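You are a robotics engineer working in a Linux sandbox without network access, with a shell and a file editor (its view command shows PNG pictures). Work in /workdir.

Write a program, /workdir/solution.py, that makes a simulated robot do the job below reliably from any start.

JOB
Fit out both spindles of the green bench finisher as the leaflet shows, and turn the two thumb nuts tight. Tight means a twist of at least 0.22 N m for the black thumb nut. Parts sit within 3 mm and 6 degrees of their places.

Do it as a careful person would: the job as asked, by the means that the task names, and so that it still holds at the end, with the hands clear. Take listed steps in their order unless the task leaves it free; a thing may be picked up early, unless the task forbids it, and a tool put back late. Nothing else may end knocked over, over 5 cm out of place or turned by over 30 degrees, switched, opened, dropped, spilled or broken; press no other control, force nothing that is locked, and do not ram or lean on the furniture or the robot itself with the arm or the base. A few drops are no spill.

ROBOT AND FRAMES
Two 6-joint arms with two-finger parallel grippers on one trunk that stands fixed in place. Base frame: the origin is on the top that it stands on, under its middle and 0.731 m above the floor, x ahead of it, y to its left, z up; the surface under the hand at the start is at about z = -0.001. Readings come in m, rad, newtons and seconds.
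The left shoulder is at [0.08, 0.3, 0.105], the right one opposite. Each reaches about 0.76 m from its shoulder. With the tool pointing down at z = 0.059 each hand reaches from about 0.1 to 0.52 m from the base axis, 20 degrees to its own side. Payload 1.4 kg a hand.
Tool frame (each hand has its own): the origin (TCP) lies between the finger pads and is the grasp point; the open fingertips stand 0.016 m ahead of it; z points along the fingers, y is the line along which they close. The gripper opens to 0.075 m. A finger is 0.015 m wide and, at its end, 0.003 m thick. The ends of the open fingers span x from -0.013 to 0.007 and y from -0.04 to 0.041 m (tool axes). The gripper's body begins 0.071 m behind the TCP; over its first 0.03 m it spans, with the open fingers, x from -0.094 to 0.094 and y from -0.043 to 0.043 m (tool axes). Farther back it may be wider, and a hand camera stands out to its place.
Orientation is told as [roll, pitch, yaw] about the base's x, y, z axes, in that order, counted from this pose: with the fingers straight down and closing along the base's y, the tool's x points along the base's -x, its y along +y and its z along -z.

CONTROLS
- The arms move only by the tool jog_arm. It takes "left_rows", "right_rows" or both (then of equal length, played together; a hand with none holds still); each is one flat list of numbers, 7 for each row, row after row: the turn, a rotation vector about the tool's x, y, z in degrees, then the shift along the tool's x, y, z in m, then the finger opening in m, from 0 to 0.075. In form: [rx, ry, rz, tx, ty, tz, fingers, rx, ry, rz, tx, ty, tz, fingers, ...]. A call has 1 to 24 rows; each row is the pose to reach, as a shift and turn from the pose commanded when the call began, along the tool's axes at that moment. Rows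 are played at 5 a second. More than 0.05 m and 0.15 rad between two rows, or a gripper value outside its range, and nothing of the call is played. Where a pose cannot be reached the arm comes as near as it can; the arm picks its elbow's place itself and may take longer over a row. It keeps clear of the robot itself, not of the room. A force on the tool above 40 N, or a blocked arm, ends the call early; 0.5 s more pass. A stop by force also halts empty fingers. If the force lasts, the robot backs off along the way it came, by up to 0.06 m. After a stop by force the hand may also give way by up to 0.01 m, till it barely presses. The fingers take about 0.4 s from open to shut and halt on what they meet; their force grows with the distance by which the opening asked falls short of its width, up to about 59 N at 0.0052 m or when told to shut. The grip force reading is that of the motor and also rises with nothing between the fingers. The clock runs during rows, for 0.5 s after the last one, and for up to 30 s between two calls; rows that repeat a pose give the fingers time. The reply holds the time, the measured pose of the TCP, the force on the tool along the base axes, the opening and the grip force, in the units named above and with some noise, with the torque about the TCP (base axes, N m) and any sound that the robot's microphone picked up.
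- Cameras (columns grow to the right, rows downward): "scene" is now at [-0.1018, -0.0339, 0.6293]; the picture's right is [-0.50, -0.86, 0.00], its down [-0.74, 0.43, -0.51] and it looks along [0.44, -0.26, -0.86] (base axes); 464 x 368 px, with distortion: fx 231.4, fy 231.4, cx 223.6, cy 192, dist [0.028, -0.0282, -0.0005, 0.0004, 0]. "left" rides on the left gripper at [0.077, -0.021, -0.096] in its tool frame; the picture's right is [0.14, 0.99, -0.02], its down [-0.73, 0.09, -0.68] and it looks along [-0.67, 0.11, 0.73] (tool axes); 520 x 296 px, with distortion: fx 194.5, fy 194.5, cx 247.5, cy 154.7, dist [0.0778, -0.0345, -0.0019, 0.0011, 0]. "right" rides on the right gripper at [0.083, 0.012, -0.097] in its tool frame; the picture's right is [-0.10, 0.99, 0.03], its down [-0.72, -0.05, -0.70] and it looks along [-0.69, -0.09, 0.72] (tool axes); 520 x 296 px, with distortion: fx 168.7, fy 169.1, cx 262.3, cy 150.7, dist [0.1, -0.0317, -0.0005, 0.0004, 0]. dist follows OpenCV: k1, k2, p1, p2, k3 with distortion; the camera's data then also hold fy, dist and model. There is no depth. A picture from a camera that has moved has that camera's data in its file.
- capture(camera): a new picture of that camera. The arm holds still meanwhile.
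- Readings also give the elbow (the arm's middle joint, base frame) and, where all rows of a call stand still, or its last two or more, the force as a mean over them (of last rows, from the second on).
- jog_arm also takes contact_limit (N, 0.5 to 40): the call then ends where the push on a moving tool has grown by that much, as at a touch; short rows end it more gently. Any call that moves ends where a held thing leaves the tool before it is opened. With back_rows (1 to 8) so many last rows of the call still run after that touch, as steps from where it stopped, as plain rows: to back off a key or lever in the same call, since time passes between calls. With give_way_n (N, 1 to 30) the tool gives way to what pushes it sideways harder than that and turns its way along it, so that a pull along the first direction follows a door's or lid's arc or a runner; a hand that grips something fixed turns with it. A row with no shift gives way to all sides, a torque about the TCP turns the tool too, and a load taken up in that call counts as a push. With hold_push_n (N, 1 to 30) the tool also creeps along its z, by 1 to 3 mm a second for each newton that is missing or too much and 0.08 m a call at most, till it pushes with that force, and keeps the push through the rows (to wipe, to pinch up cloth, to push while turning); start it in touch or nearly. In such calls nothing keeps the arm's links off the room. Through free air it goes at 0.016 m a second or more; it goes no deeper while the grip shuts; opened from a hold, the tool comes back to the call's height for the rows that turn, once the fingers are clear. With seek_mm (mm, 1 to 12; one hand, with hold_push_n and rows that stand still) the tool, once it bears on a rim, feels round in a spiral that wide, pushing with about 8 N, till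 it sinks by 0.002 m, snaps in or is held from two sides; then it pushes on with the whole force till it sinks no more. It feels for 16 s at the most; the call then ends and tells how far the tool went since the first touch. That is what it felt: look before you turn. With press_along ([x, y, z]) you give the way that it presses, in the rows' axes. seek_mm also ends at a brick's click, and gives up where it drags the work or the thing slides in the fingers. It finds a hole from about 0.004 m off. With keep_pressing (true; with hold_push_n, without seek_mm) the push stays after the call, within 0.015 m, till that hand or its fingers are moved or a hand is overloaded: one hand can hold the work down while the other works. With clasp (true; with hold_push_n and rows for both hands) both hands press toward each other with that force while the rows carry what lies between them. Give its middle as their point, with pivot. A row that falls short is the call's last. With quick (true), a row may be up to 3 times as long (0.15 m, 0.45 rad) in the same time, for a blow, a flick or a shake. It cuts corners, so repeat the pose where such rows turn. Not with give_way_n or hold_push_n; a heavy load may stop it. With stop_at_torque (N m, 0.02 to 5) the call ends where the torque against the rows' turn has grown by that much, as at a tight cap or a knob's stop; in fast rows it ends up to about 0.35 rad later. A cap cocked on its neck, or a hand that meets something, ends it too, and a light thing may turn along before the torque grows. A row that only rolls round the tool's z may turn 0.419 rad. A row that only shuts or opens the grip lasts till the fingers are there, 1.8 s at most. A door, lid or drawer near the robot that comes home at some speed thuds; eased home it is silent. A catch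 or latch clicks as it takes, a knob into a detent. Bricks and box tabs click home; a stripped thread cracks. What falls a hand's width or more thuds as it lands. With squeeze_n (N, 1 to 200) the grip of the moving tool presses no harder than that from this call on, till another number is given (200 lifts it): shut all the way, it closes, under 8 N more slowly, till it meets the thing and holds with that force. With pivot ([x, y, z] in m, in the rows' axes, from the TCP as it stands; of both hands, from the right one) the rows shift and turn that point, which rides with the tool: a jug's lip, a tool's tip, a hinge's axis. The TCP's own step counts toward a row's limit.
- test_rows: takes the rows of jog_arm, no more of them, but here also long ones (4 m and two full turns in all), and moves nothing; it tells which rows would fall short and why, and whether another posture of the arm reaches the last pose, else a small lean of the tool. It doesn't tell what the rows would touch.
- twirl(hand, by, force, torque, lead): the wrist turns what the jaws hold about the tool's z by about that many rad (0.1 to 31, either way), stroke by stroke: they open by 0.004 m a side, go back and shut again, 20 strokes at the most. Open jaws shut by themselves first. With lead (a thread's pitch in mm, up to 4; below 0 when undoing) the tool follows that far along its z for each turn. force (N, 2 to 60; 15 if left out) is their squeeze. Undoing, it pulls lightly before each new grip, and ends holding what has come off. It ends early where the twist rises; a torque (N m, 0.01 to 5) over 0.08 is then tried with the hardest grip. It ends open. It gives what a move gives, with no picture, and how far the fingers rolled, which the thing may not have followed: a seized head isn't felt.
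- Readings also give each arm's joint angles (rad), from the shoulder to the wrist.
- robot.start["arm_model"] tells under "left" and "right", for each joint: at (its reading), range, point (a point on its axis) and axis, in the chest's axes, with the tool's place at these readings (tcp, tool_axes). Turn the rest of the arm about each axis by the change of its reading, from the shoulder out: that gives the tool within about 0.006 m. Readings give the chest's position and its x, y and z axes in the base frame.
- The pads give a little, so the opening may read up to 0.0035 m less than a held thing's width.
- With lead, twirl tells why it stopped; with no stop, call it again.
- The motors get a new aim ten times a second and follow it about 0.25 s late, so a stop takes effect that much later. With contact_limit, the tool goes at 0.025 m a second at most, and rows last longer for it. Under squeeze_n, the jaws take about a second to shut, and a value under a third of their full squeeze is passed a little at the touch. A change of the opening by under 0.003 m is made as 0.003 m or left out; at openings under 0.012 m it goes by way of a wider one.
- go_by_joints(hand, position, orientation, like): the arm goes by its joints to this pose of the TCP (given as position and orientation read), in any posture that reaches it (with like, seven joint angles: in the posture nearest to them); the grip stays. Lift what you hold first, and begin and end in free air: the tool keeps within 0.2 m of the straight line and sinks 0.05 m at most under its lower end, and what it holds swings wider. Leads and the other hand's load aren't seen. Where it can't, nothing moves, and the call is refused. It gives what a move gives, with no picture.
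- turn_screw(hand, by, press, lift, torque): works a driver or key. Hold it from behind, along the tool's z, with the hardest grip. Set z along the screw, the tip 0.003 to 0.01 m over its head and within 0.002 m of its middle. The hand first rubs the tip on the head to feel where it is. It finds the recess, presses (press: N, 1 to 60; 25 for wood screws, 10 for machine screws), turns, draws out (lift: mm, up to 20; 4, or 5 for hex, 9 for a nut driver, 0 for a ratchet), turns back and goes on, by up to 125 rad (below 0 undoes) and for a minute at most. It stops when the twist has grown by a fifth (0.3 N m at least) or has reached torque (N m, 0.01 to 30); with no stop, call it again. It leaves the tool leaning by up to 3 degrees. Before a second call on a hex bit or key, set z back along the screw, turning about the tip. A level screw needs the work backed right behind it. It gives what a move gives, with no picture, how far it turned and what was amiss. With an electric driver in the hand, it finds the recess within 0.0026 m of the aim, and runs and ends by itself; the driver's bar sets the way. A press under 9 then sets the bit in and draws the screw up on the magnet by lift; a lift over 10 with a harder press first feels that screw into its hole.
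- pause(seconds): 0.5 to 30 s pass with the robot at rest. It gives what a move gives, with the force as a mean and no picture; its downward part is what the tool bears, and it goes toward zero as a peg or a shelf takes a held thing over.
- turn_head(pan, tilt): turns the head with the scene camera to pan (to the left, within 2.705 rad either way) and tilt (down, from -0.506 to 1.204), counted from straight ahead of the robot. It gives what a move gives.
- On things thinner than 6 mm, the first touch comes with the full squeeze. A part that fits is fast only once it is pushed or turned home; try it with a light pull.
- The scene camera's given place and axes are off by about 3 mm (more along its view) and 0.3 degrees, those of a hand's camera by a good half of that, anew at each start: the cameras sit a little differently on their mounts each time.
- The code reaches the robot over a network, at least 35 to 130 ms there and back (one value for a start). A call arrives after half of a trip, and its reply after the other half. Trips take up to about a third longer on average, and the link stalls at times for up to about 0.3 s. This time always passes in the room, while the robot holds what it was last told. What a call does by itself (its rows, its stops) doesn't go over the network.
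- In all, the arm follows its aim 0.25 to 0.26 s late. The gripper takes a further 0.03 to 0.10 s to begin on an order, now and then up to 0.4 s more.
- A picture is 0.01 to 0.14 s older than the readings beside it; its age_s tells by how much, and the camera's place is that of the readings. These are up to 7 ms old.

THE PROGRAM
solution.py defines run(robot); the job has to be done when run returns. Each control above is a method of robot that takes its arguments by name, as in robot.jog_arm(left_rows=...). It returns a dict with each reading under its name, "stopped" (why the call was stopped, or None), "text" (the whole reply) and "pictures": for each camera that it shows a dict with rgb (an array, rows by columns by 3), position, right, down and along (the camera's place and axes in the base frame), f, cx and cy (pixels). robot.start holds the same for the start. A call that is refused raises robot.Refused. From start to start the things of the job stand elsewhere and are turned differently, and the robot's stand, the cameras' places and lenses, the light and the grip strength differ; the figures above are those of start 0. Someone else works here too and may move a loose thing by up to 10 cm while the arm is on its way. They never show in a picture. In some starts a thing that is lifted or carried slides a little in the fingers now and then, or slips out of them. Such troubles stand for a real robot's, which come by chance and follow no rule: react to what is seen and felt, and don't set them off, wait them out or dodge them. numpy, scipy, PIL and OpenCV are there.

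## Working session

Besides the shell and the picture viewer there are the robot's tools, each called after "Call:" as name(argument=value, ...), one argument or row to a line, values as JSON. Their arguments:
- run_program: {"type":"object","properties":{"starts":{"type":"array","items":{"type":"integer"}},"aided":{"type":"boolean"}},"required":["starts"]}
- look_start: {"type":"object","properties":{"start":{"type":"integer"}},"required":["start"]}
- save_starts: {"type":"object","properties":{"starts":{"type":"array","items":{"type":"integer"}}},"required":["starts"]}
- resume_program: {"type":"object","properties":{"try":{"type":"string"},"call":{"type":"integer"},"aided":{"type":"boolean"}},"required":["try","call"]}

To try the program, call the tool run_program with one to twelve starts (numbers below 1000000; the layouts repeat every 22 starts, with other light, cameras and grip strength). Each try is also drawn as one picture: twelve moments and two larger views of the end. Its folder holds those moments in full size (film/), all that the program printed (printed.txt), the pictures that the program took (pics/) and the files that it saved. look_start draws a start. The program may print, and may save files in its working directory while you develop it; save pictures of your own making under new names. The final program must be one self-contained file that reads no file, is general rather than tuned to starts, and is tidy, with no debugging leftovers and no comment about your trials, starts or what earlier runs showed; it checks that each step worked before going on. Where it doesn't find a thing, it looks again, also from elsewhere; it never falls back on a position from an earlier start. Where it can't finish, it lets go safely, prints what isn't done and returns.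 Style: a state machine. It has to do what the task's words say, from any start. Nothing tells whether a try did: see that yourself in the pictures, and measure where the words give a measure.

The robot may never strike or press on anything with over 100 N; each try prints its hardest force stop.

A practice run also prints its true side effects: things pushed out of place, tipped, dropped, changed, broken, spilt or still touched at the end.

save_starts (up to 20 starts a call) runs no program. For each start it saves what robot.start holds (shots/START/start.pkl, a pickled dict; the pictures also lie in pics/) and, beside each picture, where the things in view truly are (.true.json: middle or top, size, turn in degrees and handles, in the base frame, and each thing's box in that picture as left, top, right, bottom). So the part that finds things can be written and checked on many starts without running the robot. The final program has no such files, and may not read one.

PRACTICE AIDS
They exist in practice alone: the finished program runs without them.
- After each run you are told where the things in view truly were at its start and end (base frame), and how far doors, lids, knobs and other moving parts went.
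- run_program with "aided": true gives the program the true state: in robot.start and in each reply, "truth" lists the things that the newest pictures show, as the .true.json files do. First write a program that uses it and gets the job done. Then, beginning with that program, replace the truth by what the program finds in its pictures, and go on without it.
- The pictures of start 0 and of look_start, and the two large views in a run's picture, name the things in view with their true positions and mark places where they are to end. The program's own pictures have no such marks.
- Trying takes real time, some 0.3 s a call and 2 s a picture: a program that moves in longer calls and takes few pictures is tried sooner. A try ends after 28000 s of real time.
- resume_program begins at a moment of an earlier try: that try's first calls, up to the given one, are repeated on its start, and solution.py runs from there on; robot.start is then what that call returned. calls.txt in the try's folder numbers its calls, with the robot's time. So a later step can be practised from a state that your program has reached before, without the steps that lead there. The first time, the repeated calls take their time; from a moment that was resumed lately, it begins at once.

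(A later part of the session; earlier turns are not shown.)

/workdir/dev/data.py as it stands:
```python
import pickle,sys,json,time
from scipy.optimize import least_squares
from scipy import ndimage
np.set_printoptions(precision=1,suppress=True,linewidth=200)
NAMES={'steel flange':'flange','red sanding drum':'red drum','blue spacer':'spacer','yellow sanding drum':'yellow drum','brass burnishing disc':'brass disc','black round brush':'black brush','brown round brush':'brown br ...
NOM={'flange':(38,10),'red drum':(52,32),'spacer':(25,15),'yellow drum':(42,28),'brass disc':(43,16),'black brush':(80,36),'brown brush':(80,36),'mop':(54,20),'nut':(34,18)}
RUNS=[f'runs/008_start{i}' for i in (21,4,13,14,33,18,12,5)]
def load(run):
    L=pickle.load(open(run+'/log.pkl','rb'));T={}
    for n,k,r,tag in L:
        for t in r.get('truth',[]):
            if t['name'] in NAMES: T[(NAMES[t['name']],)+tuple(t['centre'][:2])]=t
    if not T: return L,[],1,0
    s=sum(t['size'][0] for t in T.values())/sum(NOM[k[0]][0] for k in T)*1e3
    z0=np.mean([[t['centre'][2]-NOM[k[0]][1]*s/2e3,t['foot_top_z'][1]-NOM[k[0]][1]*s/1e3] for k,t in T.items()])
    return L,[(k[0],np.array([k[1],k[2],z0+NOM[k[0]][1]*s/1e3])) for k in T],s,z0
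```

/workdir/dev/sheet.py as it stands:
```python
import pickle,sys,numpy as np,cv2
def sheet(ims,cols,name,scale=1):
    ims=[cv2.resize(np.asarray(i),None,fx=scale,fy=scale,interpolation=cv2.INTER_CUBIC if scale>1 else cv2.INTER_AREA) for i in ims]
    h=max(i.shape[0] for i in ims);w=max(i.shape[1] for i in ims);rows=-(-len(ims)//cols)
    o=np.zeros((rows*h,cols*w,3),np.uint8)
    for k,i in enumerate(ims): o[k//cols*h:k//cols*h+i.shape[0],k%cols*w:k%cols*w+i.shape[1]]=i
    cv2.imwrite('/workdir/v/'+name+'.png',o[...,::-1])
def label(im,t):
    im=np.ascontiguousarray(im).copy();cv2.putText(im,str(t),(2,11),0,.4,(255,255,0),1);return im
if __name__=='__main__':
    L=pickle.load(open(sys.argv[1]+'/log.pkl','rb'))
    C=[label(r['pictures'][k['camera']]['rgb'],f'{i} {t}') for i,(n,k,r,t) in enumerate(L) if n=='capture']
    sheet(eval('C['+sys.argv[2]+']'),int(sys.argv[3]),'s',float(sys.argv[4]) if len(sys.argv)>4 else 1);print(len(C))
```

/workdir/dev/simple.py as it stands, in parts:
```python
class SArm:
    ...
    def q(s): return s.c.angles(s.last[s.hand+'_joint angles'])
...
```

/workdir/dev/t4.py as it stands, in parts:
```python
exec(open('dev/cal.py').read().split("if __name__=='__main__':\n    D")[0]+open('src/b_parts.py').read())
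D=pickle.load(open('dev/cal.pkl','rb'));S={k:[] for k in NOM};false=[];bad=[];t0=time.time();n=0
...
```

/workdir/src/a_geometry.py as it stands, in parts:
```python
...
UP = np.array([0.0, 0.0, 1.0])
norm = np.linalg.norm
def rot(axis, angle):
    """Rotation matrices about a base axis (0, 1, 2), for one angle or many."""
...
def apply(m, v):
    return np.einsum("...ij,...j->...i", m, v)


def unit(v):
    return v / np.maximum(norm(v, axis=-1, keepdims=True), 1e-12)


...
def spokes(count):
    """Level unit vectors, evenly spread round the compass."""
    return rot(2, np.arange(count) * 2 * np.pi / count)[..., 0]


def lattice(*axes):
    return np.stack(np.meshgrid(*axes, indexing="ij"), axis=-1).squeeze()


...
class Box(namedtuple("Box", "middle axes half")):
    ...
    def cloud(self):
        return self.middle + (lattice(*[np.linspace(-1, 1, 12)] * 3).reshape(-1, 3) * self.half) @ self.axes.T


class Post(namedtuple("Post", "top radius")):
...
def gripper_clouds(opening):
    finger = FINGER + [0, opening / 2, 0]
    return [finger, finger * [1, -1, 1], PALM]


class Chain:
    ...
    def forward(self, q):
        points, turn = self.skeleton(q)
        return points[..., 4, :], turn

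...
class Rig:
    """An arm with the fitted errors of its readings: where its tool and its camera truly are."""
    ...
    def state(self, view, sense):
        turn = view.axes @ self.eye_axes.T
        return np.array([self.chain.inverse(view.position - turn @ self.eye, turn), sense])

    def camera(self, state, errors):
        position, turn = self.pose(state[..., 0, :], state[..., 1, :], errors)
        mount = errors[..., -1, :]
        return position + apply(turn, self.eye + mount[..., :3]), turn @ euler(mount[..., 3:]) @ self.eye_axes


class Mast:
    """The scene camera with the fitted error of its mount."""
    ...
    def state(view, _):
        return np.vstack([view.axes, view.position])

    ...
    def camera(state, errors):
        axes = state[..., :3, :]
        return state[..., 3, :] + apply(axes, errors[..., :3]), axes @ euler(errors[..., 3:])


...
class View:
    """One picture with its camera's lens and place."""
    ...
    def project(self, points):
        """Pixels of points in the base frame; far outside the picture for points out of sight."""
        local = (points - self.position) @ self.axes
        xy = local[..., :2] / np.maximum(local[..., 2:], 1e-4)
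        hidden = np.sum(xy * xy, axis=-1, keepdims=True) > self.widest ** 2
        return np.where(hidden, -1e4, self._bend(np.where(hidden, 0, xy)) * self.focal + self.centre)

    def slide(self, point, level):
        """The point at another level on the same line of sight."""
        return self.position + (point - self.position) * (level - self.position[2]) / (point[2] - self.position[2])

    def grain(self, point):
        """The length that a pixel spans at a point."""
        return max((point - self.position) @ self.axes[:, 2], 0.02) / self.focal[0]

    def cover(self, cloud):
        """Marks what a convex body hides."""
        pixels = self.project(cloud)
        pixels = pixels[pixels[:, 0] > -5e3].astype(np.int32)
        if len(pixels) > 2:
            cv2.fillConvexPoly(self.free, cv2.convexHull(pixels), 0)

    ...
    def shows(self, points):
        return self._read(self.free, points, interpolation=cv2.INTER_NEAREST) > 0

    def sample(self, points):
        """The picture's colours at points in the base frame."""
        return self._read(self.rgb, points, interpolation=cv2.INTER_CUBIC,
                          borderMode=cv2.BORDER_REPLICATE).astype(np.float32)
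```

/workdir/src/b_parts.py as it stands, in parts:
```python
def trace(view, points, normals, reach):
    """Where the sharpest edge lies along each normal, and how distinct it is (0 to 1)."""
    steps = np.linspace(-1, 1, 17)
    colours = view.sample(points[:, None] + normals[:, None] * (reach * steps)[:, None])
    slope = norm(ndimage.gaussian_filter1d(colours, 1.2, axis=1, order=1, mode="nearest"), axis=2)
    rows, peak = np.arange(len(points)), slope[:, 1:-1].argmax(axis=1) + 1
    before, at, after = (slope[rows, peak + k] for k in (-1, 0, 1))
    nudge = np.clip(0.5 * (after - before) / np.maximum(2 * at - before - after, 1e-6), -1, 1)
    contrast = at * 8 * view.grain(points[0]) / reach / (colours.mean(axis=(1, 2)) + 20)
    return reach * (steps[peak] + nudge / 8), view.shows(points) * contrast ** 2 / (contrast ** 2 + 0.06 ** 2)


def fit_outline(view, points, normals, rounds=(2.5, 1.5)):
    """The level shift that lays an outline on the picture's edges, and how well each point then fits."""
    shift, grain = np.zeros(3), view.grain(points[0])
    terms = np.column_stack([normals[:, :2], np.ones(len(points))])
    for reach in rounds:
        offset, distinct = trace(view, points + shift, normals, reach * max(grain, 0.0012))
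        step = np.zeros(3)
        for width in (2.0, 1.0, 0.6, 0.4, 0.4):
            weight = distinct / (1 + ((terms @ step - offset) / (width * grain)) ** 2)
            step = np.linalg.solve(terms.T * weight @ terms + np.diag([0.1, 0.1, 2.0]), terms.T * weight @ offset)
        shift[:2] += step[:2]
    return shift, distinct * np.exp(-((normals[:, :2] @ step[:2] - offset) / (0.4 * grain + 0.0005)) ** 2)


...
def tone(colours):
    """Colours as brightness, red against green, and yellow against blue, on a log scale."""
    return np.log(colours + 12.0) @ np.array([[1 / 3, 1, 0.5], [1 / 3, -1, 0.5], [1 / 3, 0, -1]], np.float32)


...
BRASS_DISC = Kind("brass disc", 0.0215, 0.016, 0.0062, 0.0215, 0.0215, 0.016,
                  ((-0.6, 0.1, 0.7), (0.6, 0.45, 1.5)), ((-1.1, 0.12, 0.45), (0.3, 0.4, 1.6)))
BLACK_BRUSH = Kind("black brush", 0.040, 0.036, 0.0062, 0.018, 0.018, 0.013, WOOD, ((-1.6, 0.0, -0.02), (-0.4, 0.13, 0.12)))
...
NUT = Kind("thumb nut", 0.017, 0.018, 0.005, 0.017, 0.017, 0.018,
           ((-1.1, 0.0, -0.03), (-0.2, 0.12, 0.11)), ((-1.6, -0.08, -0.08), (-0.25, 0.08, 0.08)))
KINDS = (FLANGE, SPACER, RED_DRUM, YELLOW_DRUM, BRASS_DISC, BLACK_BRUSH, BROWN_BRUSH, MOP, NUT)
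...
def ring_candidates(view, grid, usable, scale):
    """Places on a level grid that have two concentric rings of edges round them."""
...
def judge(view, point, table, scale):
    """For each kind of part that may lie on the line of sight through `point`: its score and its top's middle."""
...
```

View /workdir/v/s.png

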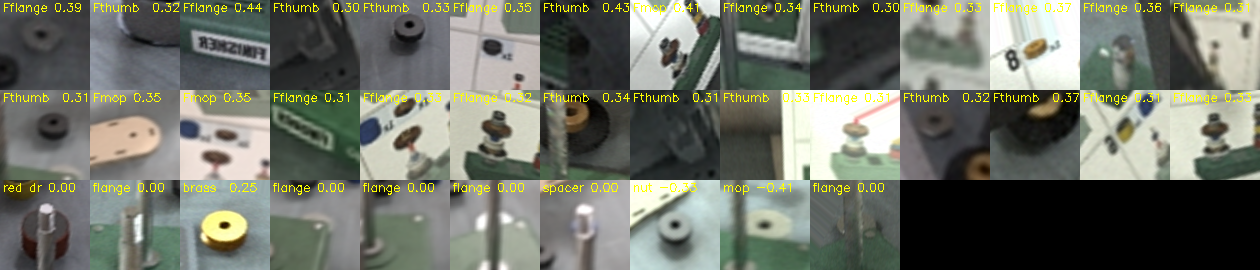

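```bash
cd /workdir; python - <<'E'
s=open('src/b_parts.py').read()
a=s.index('def trace');b=s.index('def fit_outline')
s=s[:a]+'''def trace(view, points, normals, tangents, reach):
    """Where the sharpest edge lies along each normal, and how clearly it runs along the tangent (0 to 1)."""
    steps = np.linspace(-reach, reach, 17)
    colours = view.sample(points[:, None] + normals[:, None] * steps[:, None])
    slope = norm(ndimage.gaussian_filter1d(colours, 1.2, axis=1, order=1, mode="nearest"), axis=2)
    rows, peak = np.arange(len(points)), slope[:, 1:-1].argmax(axis=1) + 1
    before, at, after = (slope[rows, peak + k] for k in (-1, 0, 1))
    offset = steps[peak] + reach / 8 * np.clip(0.5 * (after - before) / np.maximum(2 * at - before - after, 1e-6), -1, 1)
    edge, step = points + normals * offset[:, None], 0.7 * view.grain(points[0])
    near = view.sample(edge + step * np.array([normals, -normals, tangents, -tangents]))
    across, along = np.sum((near[::2] - near[1::2]) ** 2, axis=2)
    noise = 0.08 * (near.mean(axis=(0, 2)) + 20)
    return offset, view.shows(edge) * np.maximum(across - along, 0) / (across + along + noise ** 2)


'''+s[b:]
s=s.replace("trace(view, points + shift, normals, reach","trace(view, points + shift, normals, np.cross(UP, normals), reach")
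s=s.replace("((-0.6, 0.1, 0.7), (0.6, 0.45, 1.5))","((-0.6, 0.05, 0.5), (0.8, 0.45, 1.5))").replace("((-1.1, 0.0, -0.03), (-0.2, 0.12, 0.11))","((-1.1, 0.0, -0.03), (-0.1, 0.12, 0.11))")
open('src/b_parts.py','w').write(s)
E
cat > src/c_bench.py <<'E'
# ---------------------------------------------------------------- the bench

# The finisher in its own frame, before the common scale.
BODY = np.array([0.110, 0.256, 0.050])
SCREWS = lattice([-0.043, 0.043], [-0.118, 0.118], [0.051]).reshape(-1, 3)
SPINDLES = np.array([[0.0, 0.072, 0.0], [0.0, -0.072, 0.0]])
COLLAR, TIP, SHAFT_RADIUS = 0.058, 0.201, 0.0053
LEAFLET_LEAN, LEAFLET_LENGTH = 0.48, 0.30
CLUTTER_HEIGHT = 0.045
CELL = 0.002
PLAN = lattice(np.arange(-0.02, 0.72, CELL), np.arange(-0.84, 0.44, CELL), [0.0])

# A mark's point `local` lies in the plane through the camera that has this `normal`, in the camera's axes.
Sighting = namedtuple("Sighting", "view local normal spread")


class Mark:
    """Something on the table whose place is fitted to its sightings."""

    def __init__(self, place, yaw=0.0):
        self.pose = np.array([place[0], place[1], yaw])
        self.sightings = []

    def sight(self, view, local, point, across=None, pixels=0.3):
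        """Notes that the mark's point `local` shows at `point`; with `across`, in that direction only."""
        ray = unit((point - view.position) @ view.axes)
        first = unit(np.cross(ray, [0, 1, 0])) if across is None else across @ view.axes
        spread = np.hypot(pixels / view.focal[0], 0.0004 / norm(point - view.position))
        for normal in [first, np.cross(ray, first)] if across is None else [first]:
            self.sightings.append(Sighting(view, local, normal, spread))


class Part(Mark):
    def __init__(self, place):
        super().__init__(place)
        self.votes = dict.fromkeys(KINDS, 0.0)
        self.misses = 0
        self.present = True

    @property
    def kind(self):
        return max(KINDS, key=self.votes.get)

    @property
    def belief(self):
        return self.votes[self.kind] * 0.5 ** self.misses


class Bench:
    """All that is known of the table and the things on it, and of the errors of the arms and cameras."""

    def __init__(self, rigs):
        self.rigs = rigs
        self.table, self.scale = -0.005, 1.0
        self.views, self.parts = [], []
        self.finisher = self.leaflet = self.rack = self.clutter = None
        self.stacks = ([], [])

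    # -------- where things are

    def locate(self, mark, local):
        return np.array([*mark.pose[:2], self.table]) + self.scale * local @ rot(2, mark.pose[2]).T

    def top(self, part):
        return self.locate(part, UP * part.kind.height)

    def spindle(self, side, height=TIP):
        return self.locate(self.finisher, SPINDLES[side] + UP * height)

    def seat(self, side):
        """Where the next part comes to rest on a spindle."""
        return self.spindle(side, COLLAR + sum(kind.height for kind in self.stacks[side]))

    def loose(self, kind=None, belief=0.6):
        """The parts that lie on the table, the surest first."""
        found = [p for p in self.parts if p.present and p.belief >= belief and kind in (None, p.kind)]
        return sorted(found, key=lambda part: -part.belief)

    def body(self):
        return Box(self.locate(self.finisher, UP * BODY / 2), rot(2, self.finisher.pose[2]), BODY * self.scale / 2)

    def shape(self, kind, top):
        return [Post(top, kind.grip * self.scale)] + (
            [Post(top - UP * kind.wall * self.scale, kind.radius * self.scale)] if kind.grip < kind.radius else [])

    def stack(self, side):
        """The parts on a spindle, as obstacles."""
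        tops = COLLAR + np.cumsum([kind.height for kind in self.stacks[side]])
        return [post for kind, top in zip(self.stacks[side], tops) for post in self.shape(kind, self.spindle(side, top))]

    # -------- fitting

    def adjust(self, rounds=4):
        """Fits the errors of the rigs, the table's height, the scale and all places to the sightings."""
        marks = [mark for mark in [self.finisher] + self.parts if mark.sightings]
        sightings = [sighting for mark in marks for sighting in mark.sightings]
        if not sightings:
            return
        names = list(self.rigs)
        views = sorted(dict.fromkeys(s.view for s in sightings), key=lambda view: names.index(view.camera))
        states = {name: np.array([view.state for view in views if view.camera == name]) for name in names}
        rigs = {name: rig for name, rig in self.rigs.items() if len(states[name])}
        of_view = np.array([views.index(s.view) for s in sightings])
        of_mark = np.repeat(np.arange(len(marks)), [len(mark.sightings) for mark in marks])
        local = np.array([UP * marks[m].kind.height if s.local is None else s.local for m, s in zip(of_mark, sightings)])
        normal = np.array([s.normal / s.spread for s in sightings])
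        spread = np.concatenate([[0.004, 0.04]] + [rig.SPREAD.ravel() for rig in rigs.values()])
        ends = np.cumsum([2] + [rig.SPREAD.size for rig in rigs.values()])

        def misfit(values, poses):
            cameras = [rig.camera(states[name], values[:, a:b].reshape((-1, 1) + rig.SPREAD.shape))
                       for (name, rig), a, b in zip(rigs.items(), ends, ends[1:])]
            position, axes = (np.concatenate(column, axis=1)[:, of_view] for column in zip(*cameras))
            points = poses[..., of_mark, :] * [1, 1, 0] + UP * (values[:, None, :1] - 0.005)
            points = points + (1 + values[:, None, 1:2]) * apply(rot(2, poses[..., of_mark, 2]), local)
            return np.sum(unit(points - position) * apply(axes, normal), axis=-1)

        values = np.concatenate([[self.table + 0.005, self.scale - 1]] + [rig.errors.ravel() for rig in rigs.values()])
        poses, count = np.array([mark.pose for mark in marks]), len(values)
        for tolerance in np.geomspace(rounds ** 2 / 3, 2.0, rounds):
            tried = misfit(values + 1e-6 * np.eye(count + 1, count, -1), poses)
            slopes = np.zeros((len(sightings), count + poses.size))
            slopes[:, :count] = (tried[1:] - tried[0]).T / 1e-6
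            for k, moved in enumerate(misfit(values[None], poses + 1e-6 * np.eye(3)[:, None])):
                slopes[np.arange(len(sightings)), count + 3 * of_mark + k] = (moved - tried[0]) / 1e-6
            weighted = slopes.T / (1 + (tried[0] / tolerance) ** 2)
            stiffness = np.concatenate([spread ** -2, np.full(poses.size, 0.05 ** -2)])
            pull = stiffness * np.concatenate([values, np.zeros(poses.size)])
            step = np.linalg.solve(weighted @ slopes + np.diag(stiffness), weighted @ tried[0] + pull)
            values, poses = values - step[:count], poses - step[count:].reshape(-1, 3)
        self.table, self.scale = values[0] - 0.005, values[1] + 1
        for rig, a, b in zip(rigs.values(), ends, ends[1:]):
            rig.errors = values[a:b].reshape(rig.SPREAD.shape)
        for mark, pose in zip(marks, poses):
            mark.pose = pose
        for view in self.views:
            self.place(view)

    def place(self, view):
        rig = self.rigs[view.camera]
        view.position, view.axes = rig.camera(view.state, rig.errors)

    # -------- reading pictures

    def mask(self, view):
        """Marks what hides the table in a view, and notes the table's tone there."""
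        for box in [self.body()] + ([self.leaflet] if self.leaflet else []):
            view.cover(box.cloud())
        for side in (0, 1):
            for post in self.stack(side) + [Post(self.spindle(side), SHAFT_RADIUS)]:
                view.cover(np.linspace(self.spindle(side, COLLAR), post.top, 8)[:, None] + spokes(16) * post.radius)
        self.note_table_tone(view)

    def note_table_tone(self, view):
        points = PLAN[::5, ::5].reshape(-1, 3) + UP * self.table
        points = points[(points[:, 0] > 0.1) & (points[:, 1] > -0.6) & (points[:, 1] < 0.2)]
        points = points[view.shows(points) & (unit(view.position - points)[:, 2] > 0.35)]
        view.table_tone = np.median(tone(view.sample(points) if len(points) > 20 else view.rgb.reshape(-1, 3)), axis=0)

    def detect(self, view):
        """The verdicts on everything in a view that looks like a part lying on the table."""
        grid = lattice(np.arange(-0.02, 0.72, 0.0015), np.arange(-0.78, 0.34, 0.0015), [self.table + 0.018])
        usable = view.shows(grid) & (unit(view.position - grid)[..., 2] > 0.45)
        if usable.sum() < 500:
            return []
        window = ndimage.find_objects(usable.astype(int))[0]
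        found = [judge(view, point, self.table, self.scale)
                 for point in ring_candidates(view, grid[window], usable[window], self.scale)]
        kept = []
        for verdicts in sorted(filter(None, found), key=lambda v: -max(score for score, _ in v.values())):
            kind = max(verdicts, key=lambda k: verdicts[k][0])
            score, top = verdicts[kind]
            if score > 0.33 and all(norm((top - other)[:2]) > 0.8 * (kind.radius + k.radius) for k, other, _ in kept):
                kept.append((kind, top, verdicts))
        return kept

    def absorb(self, view, doubt=0.012):
        """Takes in a view whose camera may be off by `doubt` on the table: updates the parts and all errors."""
        clear = view.free.copy()
        if view not in self.views:
            self.views.append(view)
        if doubt > 0.02:
            self.mask(view)
            for part, top, _ in self.match(view, doubt):
                if part:
                    part.sight(view, None, top)
            self.adjust(8)
            self.forget(view)
            view.free = clear.copy()
        self.sight_finisher(view)
        self.mask(view)
        seen = []
        for part, top, verdicts in self.match(view, min(doubt, 0.012)):
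            if part is None:
                part = Part(top)
                self.parts.append(part)
            for kind, (score, _) in verdicts.items():
                part.votes[kind] += max(score - 0.25, 0) * min(2.0, 0.004 / view.grain(top))
            score, top = verdicts.get(part.kind, (0.3, top))
            part.sight(view, None, top, pixels=0.18 / max(score, 0.1))
            part.misses = 0
            seen.append(part)
        for part in self.loose(belief=0):
            if part not in seen and self.in_plain_view(view, part):
                part.misses += 1
                part.present = part.belief > 0.05
        view.free = clear
        self.adjust()
        return seen

    def forget(self, view):
        for mark in [self.finisher] + self.parts:
            mark.sightings = [sighting for sighting in mark.sightings if sighting.view is not view]

    def in_plain_view(self, view, part):
        top = self.top(part)
        return (view.camera != "scene" and unit(view.position - top)[2] > 0.65
                and view.shows(top + spokes(12) * part.kind.face * [[[0.3]], [[1.2]]]).all())

    def match(self, view, doubt):
        """Pairs what a view shows with the known parts, allowing for one common shift."""
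        found, known = self.detect(view), self.loose(belief=0)
        if not found or not known:
            return [(None, top, verdicts) for _, top, verdicts in found]
        tops = [self.top(part) for part in known]
        shifts = np.array([[view.slide(top, other[2]) - other for other in tops] for _, top, _ in found])
        alike = np.array([[part.kind in verdicts or part.belief < 1 for part in known] for _, _, verdicts in found])
        near = np.vstack([shifts[alike & (norm(shifts, axis=2) < doubt)], np.zeros(3)])
        support = np.exp(-(norm(near[:, None] - near, axis=2) / (0.25 * doubt)) ** 2).sum(axis=1)
        gaps = np.where(alike, norm(shifts - near[support.argmax()], axis=2), 1.0)
        return [(known[row.argmin()] if row.min() < 0.006 + 0.2 * doubt else None, top, verdicts)
                for row, (_, top, verdicts) in zip(gaps, found)]

    def sight_finisher(self, view):
        """Notes where a view shows the finisher's four screws."""
        steps = np.arange(-14, 15) * 0.0008
        for local in SCREWS:
            grid = self.locate(self.finisher, local + lattice(steps, steps, [0.0]))
            if view.shows(grid).all() and unit(view.position - grid[14, 14])[2] > 0.5:
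                pale = np.log(view.sample(grid) @ [0.5, 0, 0.5] + 12)
                soft = ndimage.gaussian_filter(pale, 2.0)
                around = [ndimage.shift(soft, 8 * way[:2], order=1, mode="nearest") for way in spokes(8)]
                spot = (soft - np.max(around, axis=0))[7:-7, 7:-7]
                if spot.max() > 0.08:
                    i, j = np.unravel_index(spot.argmax(), spot.shape)
                    window = np.s_[i + 2:i + 13, j + 2:j + 13]
                    weight = np.maximum(soft[window] - soft[i + 7, j + 7] + 0.6 * spot.max(), 0)
                    self.finisher.sight(view, local, np.tensordot(weight, grid[window]) / weight.sum())

    def find_finisher(self, view):
        """Fits the finisher's outline to the green in a view; tells whether it is there."""
        self.note_table_tone(view)
        green = np.clip((tone(view.rgb) - view.table_tone) @ [0, -0.75, 0.5] / 0.05 - 1.8, -1, 1).astype(np.float32)
        fine = cv2.resize(green, None, fx=3, fy=3)
        corners = lattice([-0.5, 0.5], [-0.5, 0.5], [0, 1]).reshape(-1, 3) * BODY

        def cover(guess):
            points = [guess[0], guess[1], self.table] + guess[3] * corners @ rot(2, guess[2]).T
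            hull = cv2.convexHull(np.clip(view.project(points) * 3 + 1.5, 0, fine.shape[::-1]).astype(np.int32))
            left, top, width, height = cv2.boundingRect(hull)
            patch = fine[top:top + height, left:left + width]
            return patch[cv2.fillConvexPoly(np.zeros((height, width), np.uint8), hull - [left, top], 1)
                         [:patch.shape[0], :patch.shape[1]] > 0]

        guesses = lattice(np.arange(0.26, 0.54, 0.02), np.arange(-0.54, 0.0, 0.02), [-0.2, 0, 0.2], [1.0]).reshape(-1, 4)
        best = max(guesses, key=lambda guess: cover(guess).sum())
        for size in np.repeat([4, 2, 1], 3):
            guesses = best + lattice(*[[0, -1, 1]] * 4).reshape(-1, 4) * size * [0.0015, 0.0015, 0.012, 0.008]
            best = max(guesses, key=lambda guess: cover(guess).sum())
        if cover(best).mean() > 0.4:
            self.finisher, self.scale = Mark(best[:2], best[2]), np.clip(best[3], 0.9, 1.1)
        return self.finisher is not None

    def mosaic(self, grid):
        """The tones on a level grid, counted from the table's, as most views agree on them."""
        layers = [np.where((view.shows(grid) & (unit(view.position - grid)[..., 2] > 0.5))[..., None],
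                           tone(view.sample(grid)) - view.table_tone, np.inf) for view in self.views]
        layers = np.sort(layers, axis=0)
        middle = np.take_along_axis(layers, np.maximum(np.isfinite(layers).sum(axis=0)[None] - 1, 0) // 2, axis=0)[0]
        return np.where(np.isfinite(middle), middle, 0.0)

    def find_edge(self, heading, reaches, span, contrast):
        """The straight edge on the table, seen from the finisher toward `heading`, with the greatest contrast."""
        best = (-np.inf,)
        for yaw in self.finisher.pose[2] + heading + np.arange(-0.12, 0.121, 0.015):
            grid = self.locate(self.finisher, 0 * UP) + lattice(reaches, span, [0.0]) @ rot(2, yaw).T
            tones = self.mosaic(grid)
            step = contrast((tones[3:] + tones[2:-1] - tones[1:-2] - tones[:-3]) / 2).mean(axis=1)
            if step.max() > best[0]:
                best = step.max(), grid[step.argmax() + 1:step.argmax() + 3].mean(axis=(0, 1)), rot(2, yaw)
        return best[1:]

    def find_surroundings(self):
        """Finds the leaflet behind the finisher, the rack beyond the table's right edge and the clutter."""
        foot, axes = self.find_edge(0, np.arange(0.085, 0.19, CELL), np.arange(-0.14, 0.141, 0.01),
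                                    lambda step: np.clip(step[..., 0], -0.5, 0.5))
        span = np.arange(-0.32, 0.321, 0.004)
        strips = self.mosaic(foot + lattice([-0.008, -0.005, 0.004, 0.006], span, [0.0]) @ axes.T)[..., 0]
        paper = np.cumsum(np.clip(strips[2:].mean(axis=0) - strips[:2].mean(axis=0), 0, 0.4) - 0.2)
        ends = span[[paper[:len(span) // 2].argmin(), len(span) // 2 + paper[len(span) // 2:].argmax()]]
        half = np.array([0.004, np.ptp(ends) / 2 + 0.002, LEAFLET_LENGTH / 2])
        axes = axes @ rot(1, LEAFLET_LEAN)
        self.leaflet = Box(foot + axes @ [half[0], ends.mean() + 0.002, half[2]], axes, half)

        edge, axes = self.find_edge(-np.pi / 2, np.arange(0.25, 0.55, CELL), np.arange(-0.3, 0.2, 0.015),
                                    lambda step: np.clip(step[..., 1] + step[..., 2], -0.4, 0.4))
        self.rack = Box(edge + axes[:, 0] * 0.515, axes, np.array([0.5, 2.0, 2.0]))

        grid = PLAN[::2, ::2] + UP * (self.table + 0.012)
        tones = self.mosaic(grid)
        odd = (tones[..., 1] + tones[..., 2] > 0.25) | (tones[..., 0] < -0.8)
        odd &= (grid - self.locate(self.finisher, 0 * UP)) @ self.body().axes[:, 1] > 0.2
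        odd &= (grid - self.leaflet.middle) @ self.leaflet.axes[:, 1] > half[1] + 0.02 - (grid[..., 0] < foot[0] - 0.03)
        for part in self.loose():
            odd &= Post(self.top(part) + UP, part.kind.radius * self.scale).distance(grid) > 0.006
        odd = ndimage.binary_opening(ndimage.binary_closing(odd), iterations=3)
        self.clutter = Clutter(ndimage.distance_transform_edt(~odd) * 2 * CELL - CELL, self.table + CLUTTER_HEIGHT)

    def review(self):
        """Reads all pictures again, now that the cameras' errors and the scale are known."""
        self.parts = [part for part in self.parts if part.present]
        for part in self.parts:
            part.votes = {kind: 0.1 * vote for kind, vote in part.votes.items()}
        for view in self.views:
            self.forget(view)
            self.absorb(view)


class Clutter(namedtuple("Clutter", "aside top")):
    """Other things on the table, as a map of the level distance from them."""

    def distance(self, points):
        cell = np.rint((points[..., :2] - PLAN[0, 0, :2]) / (2 * CELL)).astype(int)
        cell = np.clip(cell, 0, np.array(self.aside.shape) - 1)
        return np.maximum(self.aside[cell[..., 0], cell[..., 1]], points[..., 2] - self.top)


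E
python - <<'E'
s=open('/workdir/src/a_geometry.py').read()
s=s.replace("pixels = self.project(cloud)\n","pixels = self.project(cloud).reshape(-1, 2)\n")
open('/workdir/src/a_geometry.py','w').write(s)
E
cat > dev/lib.py <<'E'
import os;os.environ['OMP_NUM_THREADS']=os.environ['OPENBLAS_NUM_THREADS']='1'
import glob
for _f in sorted(glob.glob('/workdir/src/*.py'))+['/workdir/dev/data.py']: exec(compile(open(_f).read(),_f,'exec'))
exec(open('/workdir/dev/sheet.py').read().split("if __name__")[0])
cv2.setNumThreads(1)
E
cat > dev/t5.py <<'E'
exec(open('dev/lib.py').read())
FIN=pickle.load(open('dev/fin.pkl','rb'))
for run in RUNS[int(sys.argv[1])::2]:
    t0=time.time();L,T,s,z0=load(run);rigs={'right':Rig(L[0][2],'right'),'scene':Mast()};B=Bench(rigs);nh=0
    for i,(n,k,r,tag) in enumerate(L):
        if n!='capture': continue
        cam=k['camera'];v=View(cam,r['pictures'][cam]);v.state=rigs[cam].state(v,np.zeros(6))
        if cam=='right':
            v.state[1]=np.tanh((L[i-1][2]['_cmd']-v.state[0])/.006);p,R=rigs[cam].chain.forward(v.state[0]);nh+=1
            for c in gripper_clouds(.075): v.cover(p+c@R.T)
            if nh==1: continue
        B.place(v)
        if cam=='scene' and not B.finisher: B.find_finisher(v);f0=B.finisher.pose.copy(),B.scale
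        B.absorb(v,.07 if 0<nh<5 or nh in(10,12) else .012)
    B.find_surroundings();B.review();B.find_surroundings()
    print(run[-7:],'t',round(time.time()-t0),'scale',round(s,3),round(f0[1],3),round(B.scale,3),'z0',round(z0*1e3,1),round(B.table*1e3,1),'fin',(B.finisher.pose-[*FIN[run][0][:2],FIN[run][1]])*1e3,(f0[0]-B.finisher.pose)*1e3,len(B.finisher.sightings)//2,'leaf',B.leaflet.half[1].round(3))
    used=[];E=[]
    for k,p in T:
        m=[q for q in B.loose(belief=0) if norm(q.pose[:2]-p[:2])<.012];used+=m[:1]
        if not m or k not in m[0].kind.name or m[0].belief<1.5: print('   ',k,p*1e3,[(q.kind.name,round(q.belief,2),q.misses) for q in m])
        if m: E.append((m[0].pose[:2]-p[:2])*1e3)
    print('    err',np.mean(E,0),np.std(E,0),'false',[(q.kind.name,(q.pose[:2]*1e3).round().tolist(),round(float(q.belief),2)) for q in B.loose(belief=.25) if q not in used])
    pickle.dump(B,open(f'dev/bench{run[-2:]}.pkl','wb'))
E
python dev/t5.py 0 > v/o0.txt 2>&1 & python dev/t5.py 1 > v/o1.txt 2>&1; wait; cat v/o0.txt v/o1.txt
```

```text
Traceback (most recent call last):
  File "/workdir/dev/t5.py", line 13, in <module>
    if cam=='scene' and not B.finisher: B.find_finisher(v);f0=B.finisher.pose.copy(),B.scale
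                                                              ^^^^^^^^^^^^^^^
AttributeError: 'NoneType' object has no attribute 'pose'
Traceback (most recent call last):
  File "/workdir/dev/t5.py", line 13, in <module>
    if cam=='scene' and not B.finisher: B.find_finisher(v);f0=B.finisher.pose.copy(),B.scale
                                                              ^^^^^^^^^^^^^^^
AttributeError: 'NoneType' object has no attribute 'pose'
```

```bash
cd /workdir; cat > dev/t6.py <<'E'
exec(open('dev/lib.py').read())
ims=[]
for run in RUNS[:6]:
    L,T,s,z0=load(run);B=Bench({})
    r=[r for n,k,r,t in L if n=='capture'][0];v=View('scene',r['pictures']['scene']);B.note_table_tone(v)
    g=(tone(v.rgb)-v.table_tone)@[0,-.75,.5]
    ims+=[v.rgb[20:300,40:380],np.repeat(np.clip(g*800,0,255).astype(np.uint8)[20:300,40:380,None],3,2)]
sheet(ims,4,'s',.9)
E
python dev/t6.py || rm v/s.png
```

```text
(no output)
```

View /workdir/v/s.png

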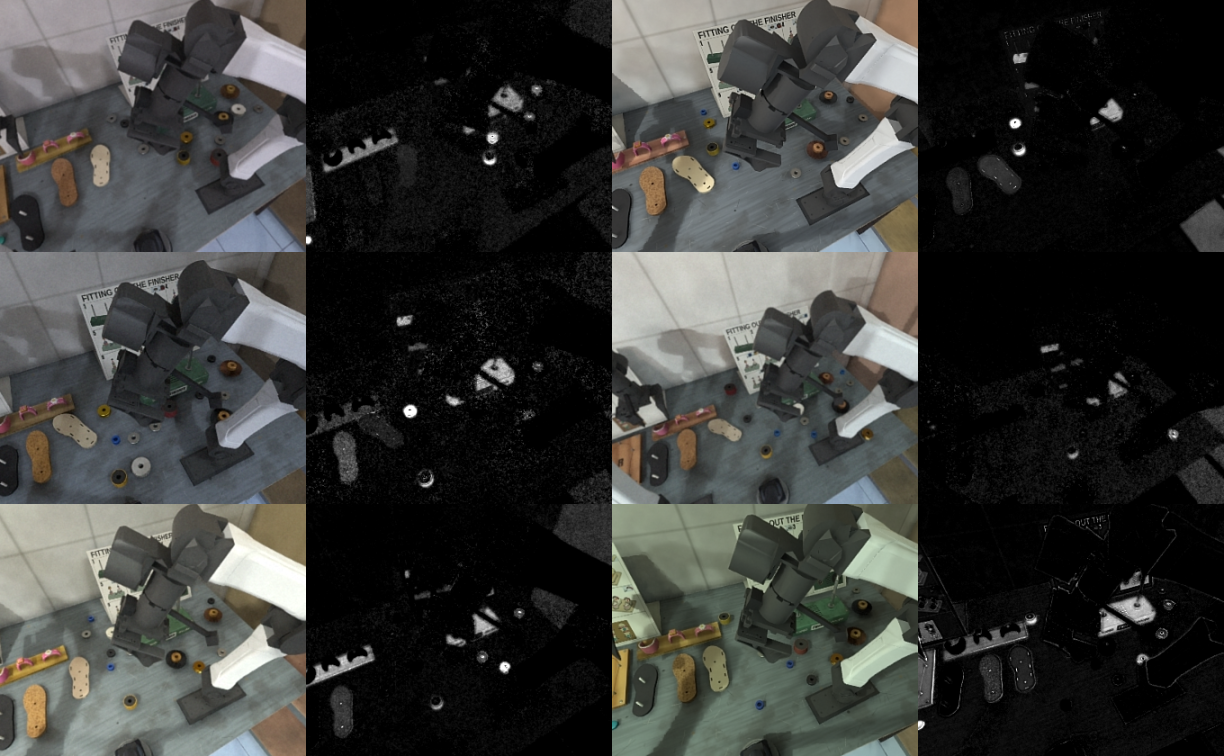

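```bash
cd /workdir; sed -i "s/    if n!='capture': continue/    if n!='capture' or i==[j for j,l in enumerate(L) if l[0]=='capture'][0]: continue/" dev/t5.py; python dev/t5.py 0 > v/o0.txt 2>&1 & python dev/t5.py 1 > v/o1.txt 2>&1; wait; cat v/o0.txt v/o1.txt
```

```text
start21 t 21 scale 1.074 1.024 1.071 z0 -2.1 -3.2 fin [ -0.6   0.7 -12.8] [ 2.6 -1.  -3.4] 34 leaf 0.204
    err [-0.  -0.2] [0.9 0.9] false []
start13 t 22 scale 1.051 1.016 1.049 z0 -8.1 -5.7 fin [-3.8  0.8 -0.9] [ 0.4  1.8 -2. ] 36 leaf 0.22
    err [-2.5  0.2] [1.  0.8] false []
start33 t 25 scale 0.971 0.936 0.966 z0 -9.6 -5.2 fin [-1.4  4.  -2.9] [ 4.6 -0.9 15. ] 42 leaf 0.204
    spacer [315. -33.   5.] [('spacer', np.float64(1.05), 1)]
    err [-0.1  2.4] [0.8 0.9] false [('mop', [272.0, 71.0], 0.38)]
start12 t 25 scale 1.026 0.992 1.027 z0 -6.6 -4.5 fin [-2.   0.5 -1.6] [  0.4   2.  -14.8] 31 leaf 0.21
    err [-1.5 -1.2] [0.5 0.4] false []
_start4 t 20 scale 0.946 0.92 0.937 z0 -2.5 -0.7 fin [ 2.9 -7.1 23.8] [ 9.4 -6.  -0.1] 34 leaf 0.222
    err [ 1.9 -1.7] [1.4 1.9] false []
start14 t 21 scale 1.033 0.992 1.027 z0 -5.7 -3.7 fin [-1.1  0.4  4.5] [ 4.9 -1.5 16.1] 36 leaf 0.218
    err [0.6 0.1] [1.1 1.5] false []
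start18 t 24 scale 0.995 0.9 0.987 z0 -8.0 -5.0 fin [-7.3  2.1 -3.8] [ 3.9 13.  68. ] 36 leaf 0.222
    err [-6.3  1. ] [0.5 1.1] false [('yellow drum', [519.0, -57.0], 3.17)]
_start5 t 25 scale 1.033 0.9 1.014 z0 -1.1 -0.8 fin [ 16.2  17.5 113.4] [ 2.2  7.3 -0. ] 1 leaf 0.2
    spacer [  86.  -138.    14.4] [('spacer', np.float64(0.68), 0), ('flange', np.float64(0.14), 0)]
    nut [ 434.  -366.    17.5] [('thumb nut', np.float64(0.97), 0)]
    err [-2.9  1. ] [1.  0.9] false []
```

```bash
cd /workdir; python - <<'E'
s=open('src/c_bench.py').read()
a=s.index('    def find_finisher');b=s.index('    def mosaic')
s=s[:a]+'''    def find_finisher(self):
        """Fits the finisher's outline to the green in the views; tells whether it is there."""
        area = PLAN[90:310, 60:470]
        for view in self.views:
            self.note_table_tone(view)
        levels = [self.mosaic(area + UP * (self.table + z)) @ [0, -0.75, 0.5] for z in (0.008, BODY[2])]
        green = np.clip(ndimage.grey_closing(np.minimum(*levels), 7) / 0.04 - 2.2, -1, 1).astype(np.float32)
        offsets = lattice(*[np.arange(-80, 81) * CELL] * 2, [0.0])
        best = (0.0,)
        for yaw, scale in lattice(np.arange(-0.3, 0.301, 0.015), np.arange(0.92, 1.09, 0.02)).reshape(-1, 2):
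            outline = np.clip(0.5 - Box(0, rot(2, yaw), BODY * scale / 2).distance(offsets) / CELL, 0, 1)
            fit = cv2.filter2D(green, -1, outline)
            if fit.max() > max(best[0], 0.3 * outline.sum()):
                best = fit.max(), Mark(area.reshape(-1, 3)[fit.argmax()], yaw), scale
        if best[0]:
            _, self.finisher, self.scale = best
        return best[0] > 0

'''+s[b:]
s=s.replace("np.arange(0.25, 0.55, CELL)","np.arange(0.30, 0.42, CELL)").replace("[-0.118, 0.118]","[-0.1175, 0.1175]")
s=s.replace('''        view.free = clear
        self.adjust()
''','''        view.free = clear
        self.adjust()
        self.merge_doubles()
''')
s=s.replace('''    def forget(self, view):''','''    def merge_doubles(self):
        parts = self.loose(belief=0)
        for k, part in enumerate(parts):
            for surer in parts[:k]:
                if part.present and surer.present and norm(part.pose[:2] - surer.pose[:2]) < 0.018:
                    surer.votes = {kind: vote + part.votes[kind] for kind, vote in surer.votes.items()}
                    surer.sightings += part.sightings
                    surer.misses = min(surer.misses, part.misses)
                    part.present, part.sightings = False, []

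    def forget(self, view):''')
open('src/c_bench.py','w').write(s)
s=open('dev/t5.py').read()
s=s.replace("B.find_finisher(v)","B.views.append(v);B.find_finisher()").replace("B.find_surroundings();B.review()","B.find_finisher();B.find_surroundings();B.review()")
open('dev/t5.py','w').write(s)
E
python dev/t5.py 0 > v/o0.txt 2>&1 & python dev/t5.py 1 > v/o1.txt 2>&1; wait; cat v/o0.txt v/o1.txt
```

```text
start21 t 24 scale 1.074 1.08 1.075 z0 -2.1 -3.2 fin [ -0.4   0.7 -12.9] [ 1.9 -0.5  6.7] 34 leaf 0.204
    err [ 0.2 -0.2] [0.9 0.8] false []
start13 t 25 scale 1.051 1.06 1.052 z0 -8.1 -5.7 fin [-3.8  0.8 -0.5] [-2.1  0.8 12.6] 35 leaf 0.22
    err [-2.5  0.2] [1.  0.8] false []
start33 t 29 scale 0.971 0.96 0.97 z0 -9.6 -5.3 fin [-1.4  4.1 -2.6] [ 0.6  0.5 -0.3] 42 leaf 0.204
    spacer [315. -33.   5.] [('spacer', np.float64(0.97), 1)]
    err [-0.1  2.4] [0.8 0.9] false [('mop', [272.0, 71.0], 0.37)]
start12 t 28 scale 1.026 1.02 1.031 z0 -6.6 -4.5 fin [-1.9  0.4 -2.1] [-3.7  0.5 -3.3] 32 leaf 0.21
    err [-1.4 -1.3] [0.5 0.4] false []
_start4 t 24 scale 0.946 0.94 0.94 z0 -2.5 -0.8 fin [ 2.9 -7.1 23.6] [ 4.9 -4.5  3.1] 34 leaf 0.222
    err [ 2.  -1.7] [1.4 1.9] false []
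start14 t 25 scale 1.033 1.02 1.031 z0 -5.7 -3.6 fin [-1.2  0.4  4.8] [ 3.5 -1.5 15.8] 35 leaf 0.218
    err [0.6 0.1] [1.1 1.5] false []
start18 t 28 scale 0.995 0.94 0.99 z0 -8.0 -5.0 fin [-7.5  2.  -4.3] [-5.9  8.6  5.5] 35 leaf 0.222
    err [-6.2  0.8] [0.6 1.2] false []
_start5 t 29 scale 1.033 0.92 1.037 z0 -1.1 -0.7 fin [-3.9  1.8  4.9] [ 15.8  17.  103.4] 31 leaf 0.2
    spacer [  86.  -138.    14.4] [('spacer', np.float64(0.72), 0)]
    err [-3.1  1.4] [1.3 0.8] false []
```

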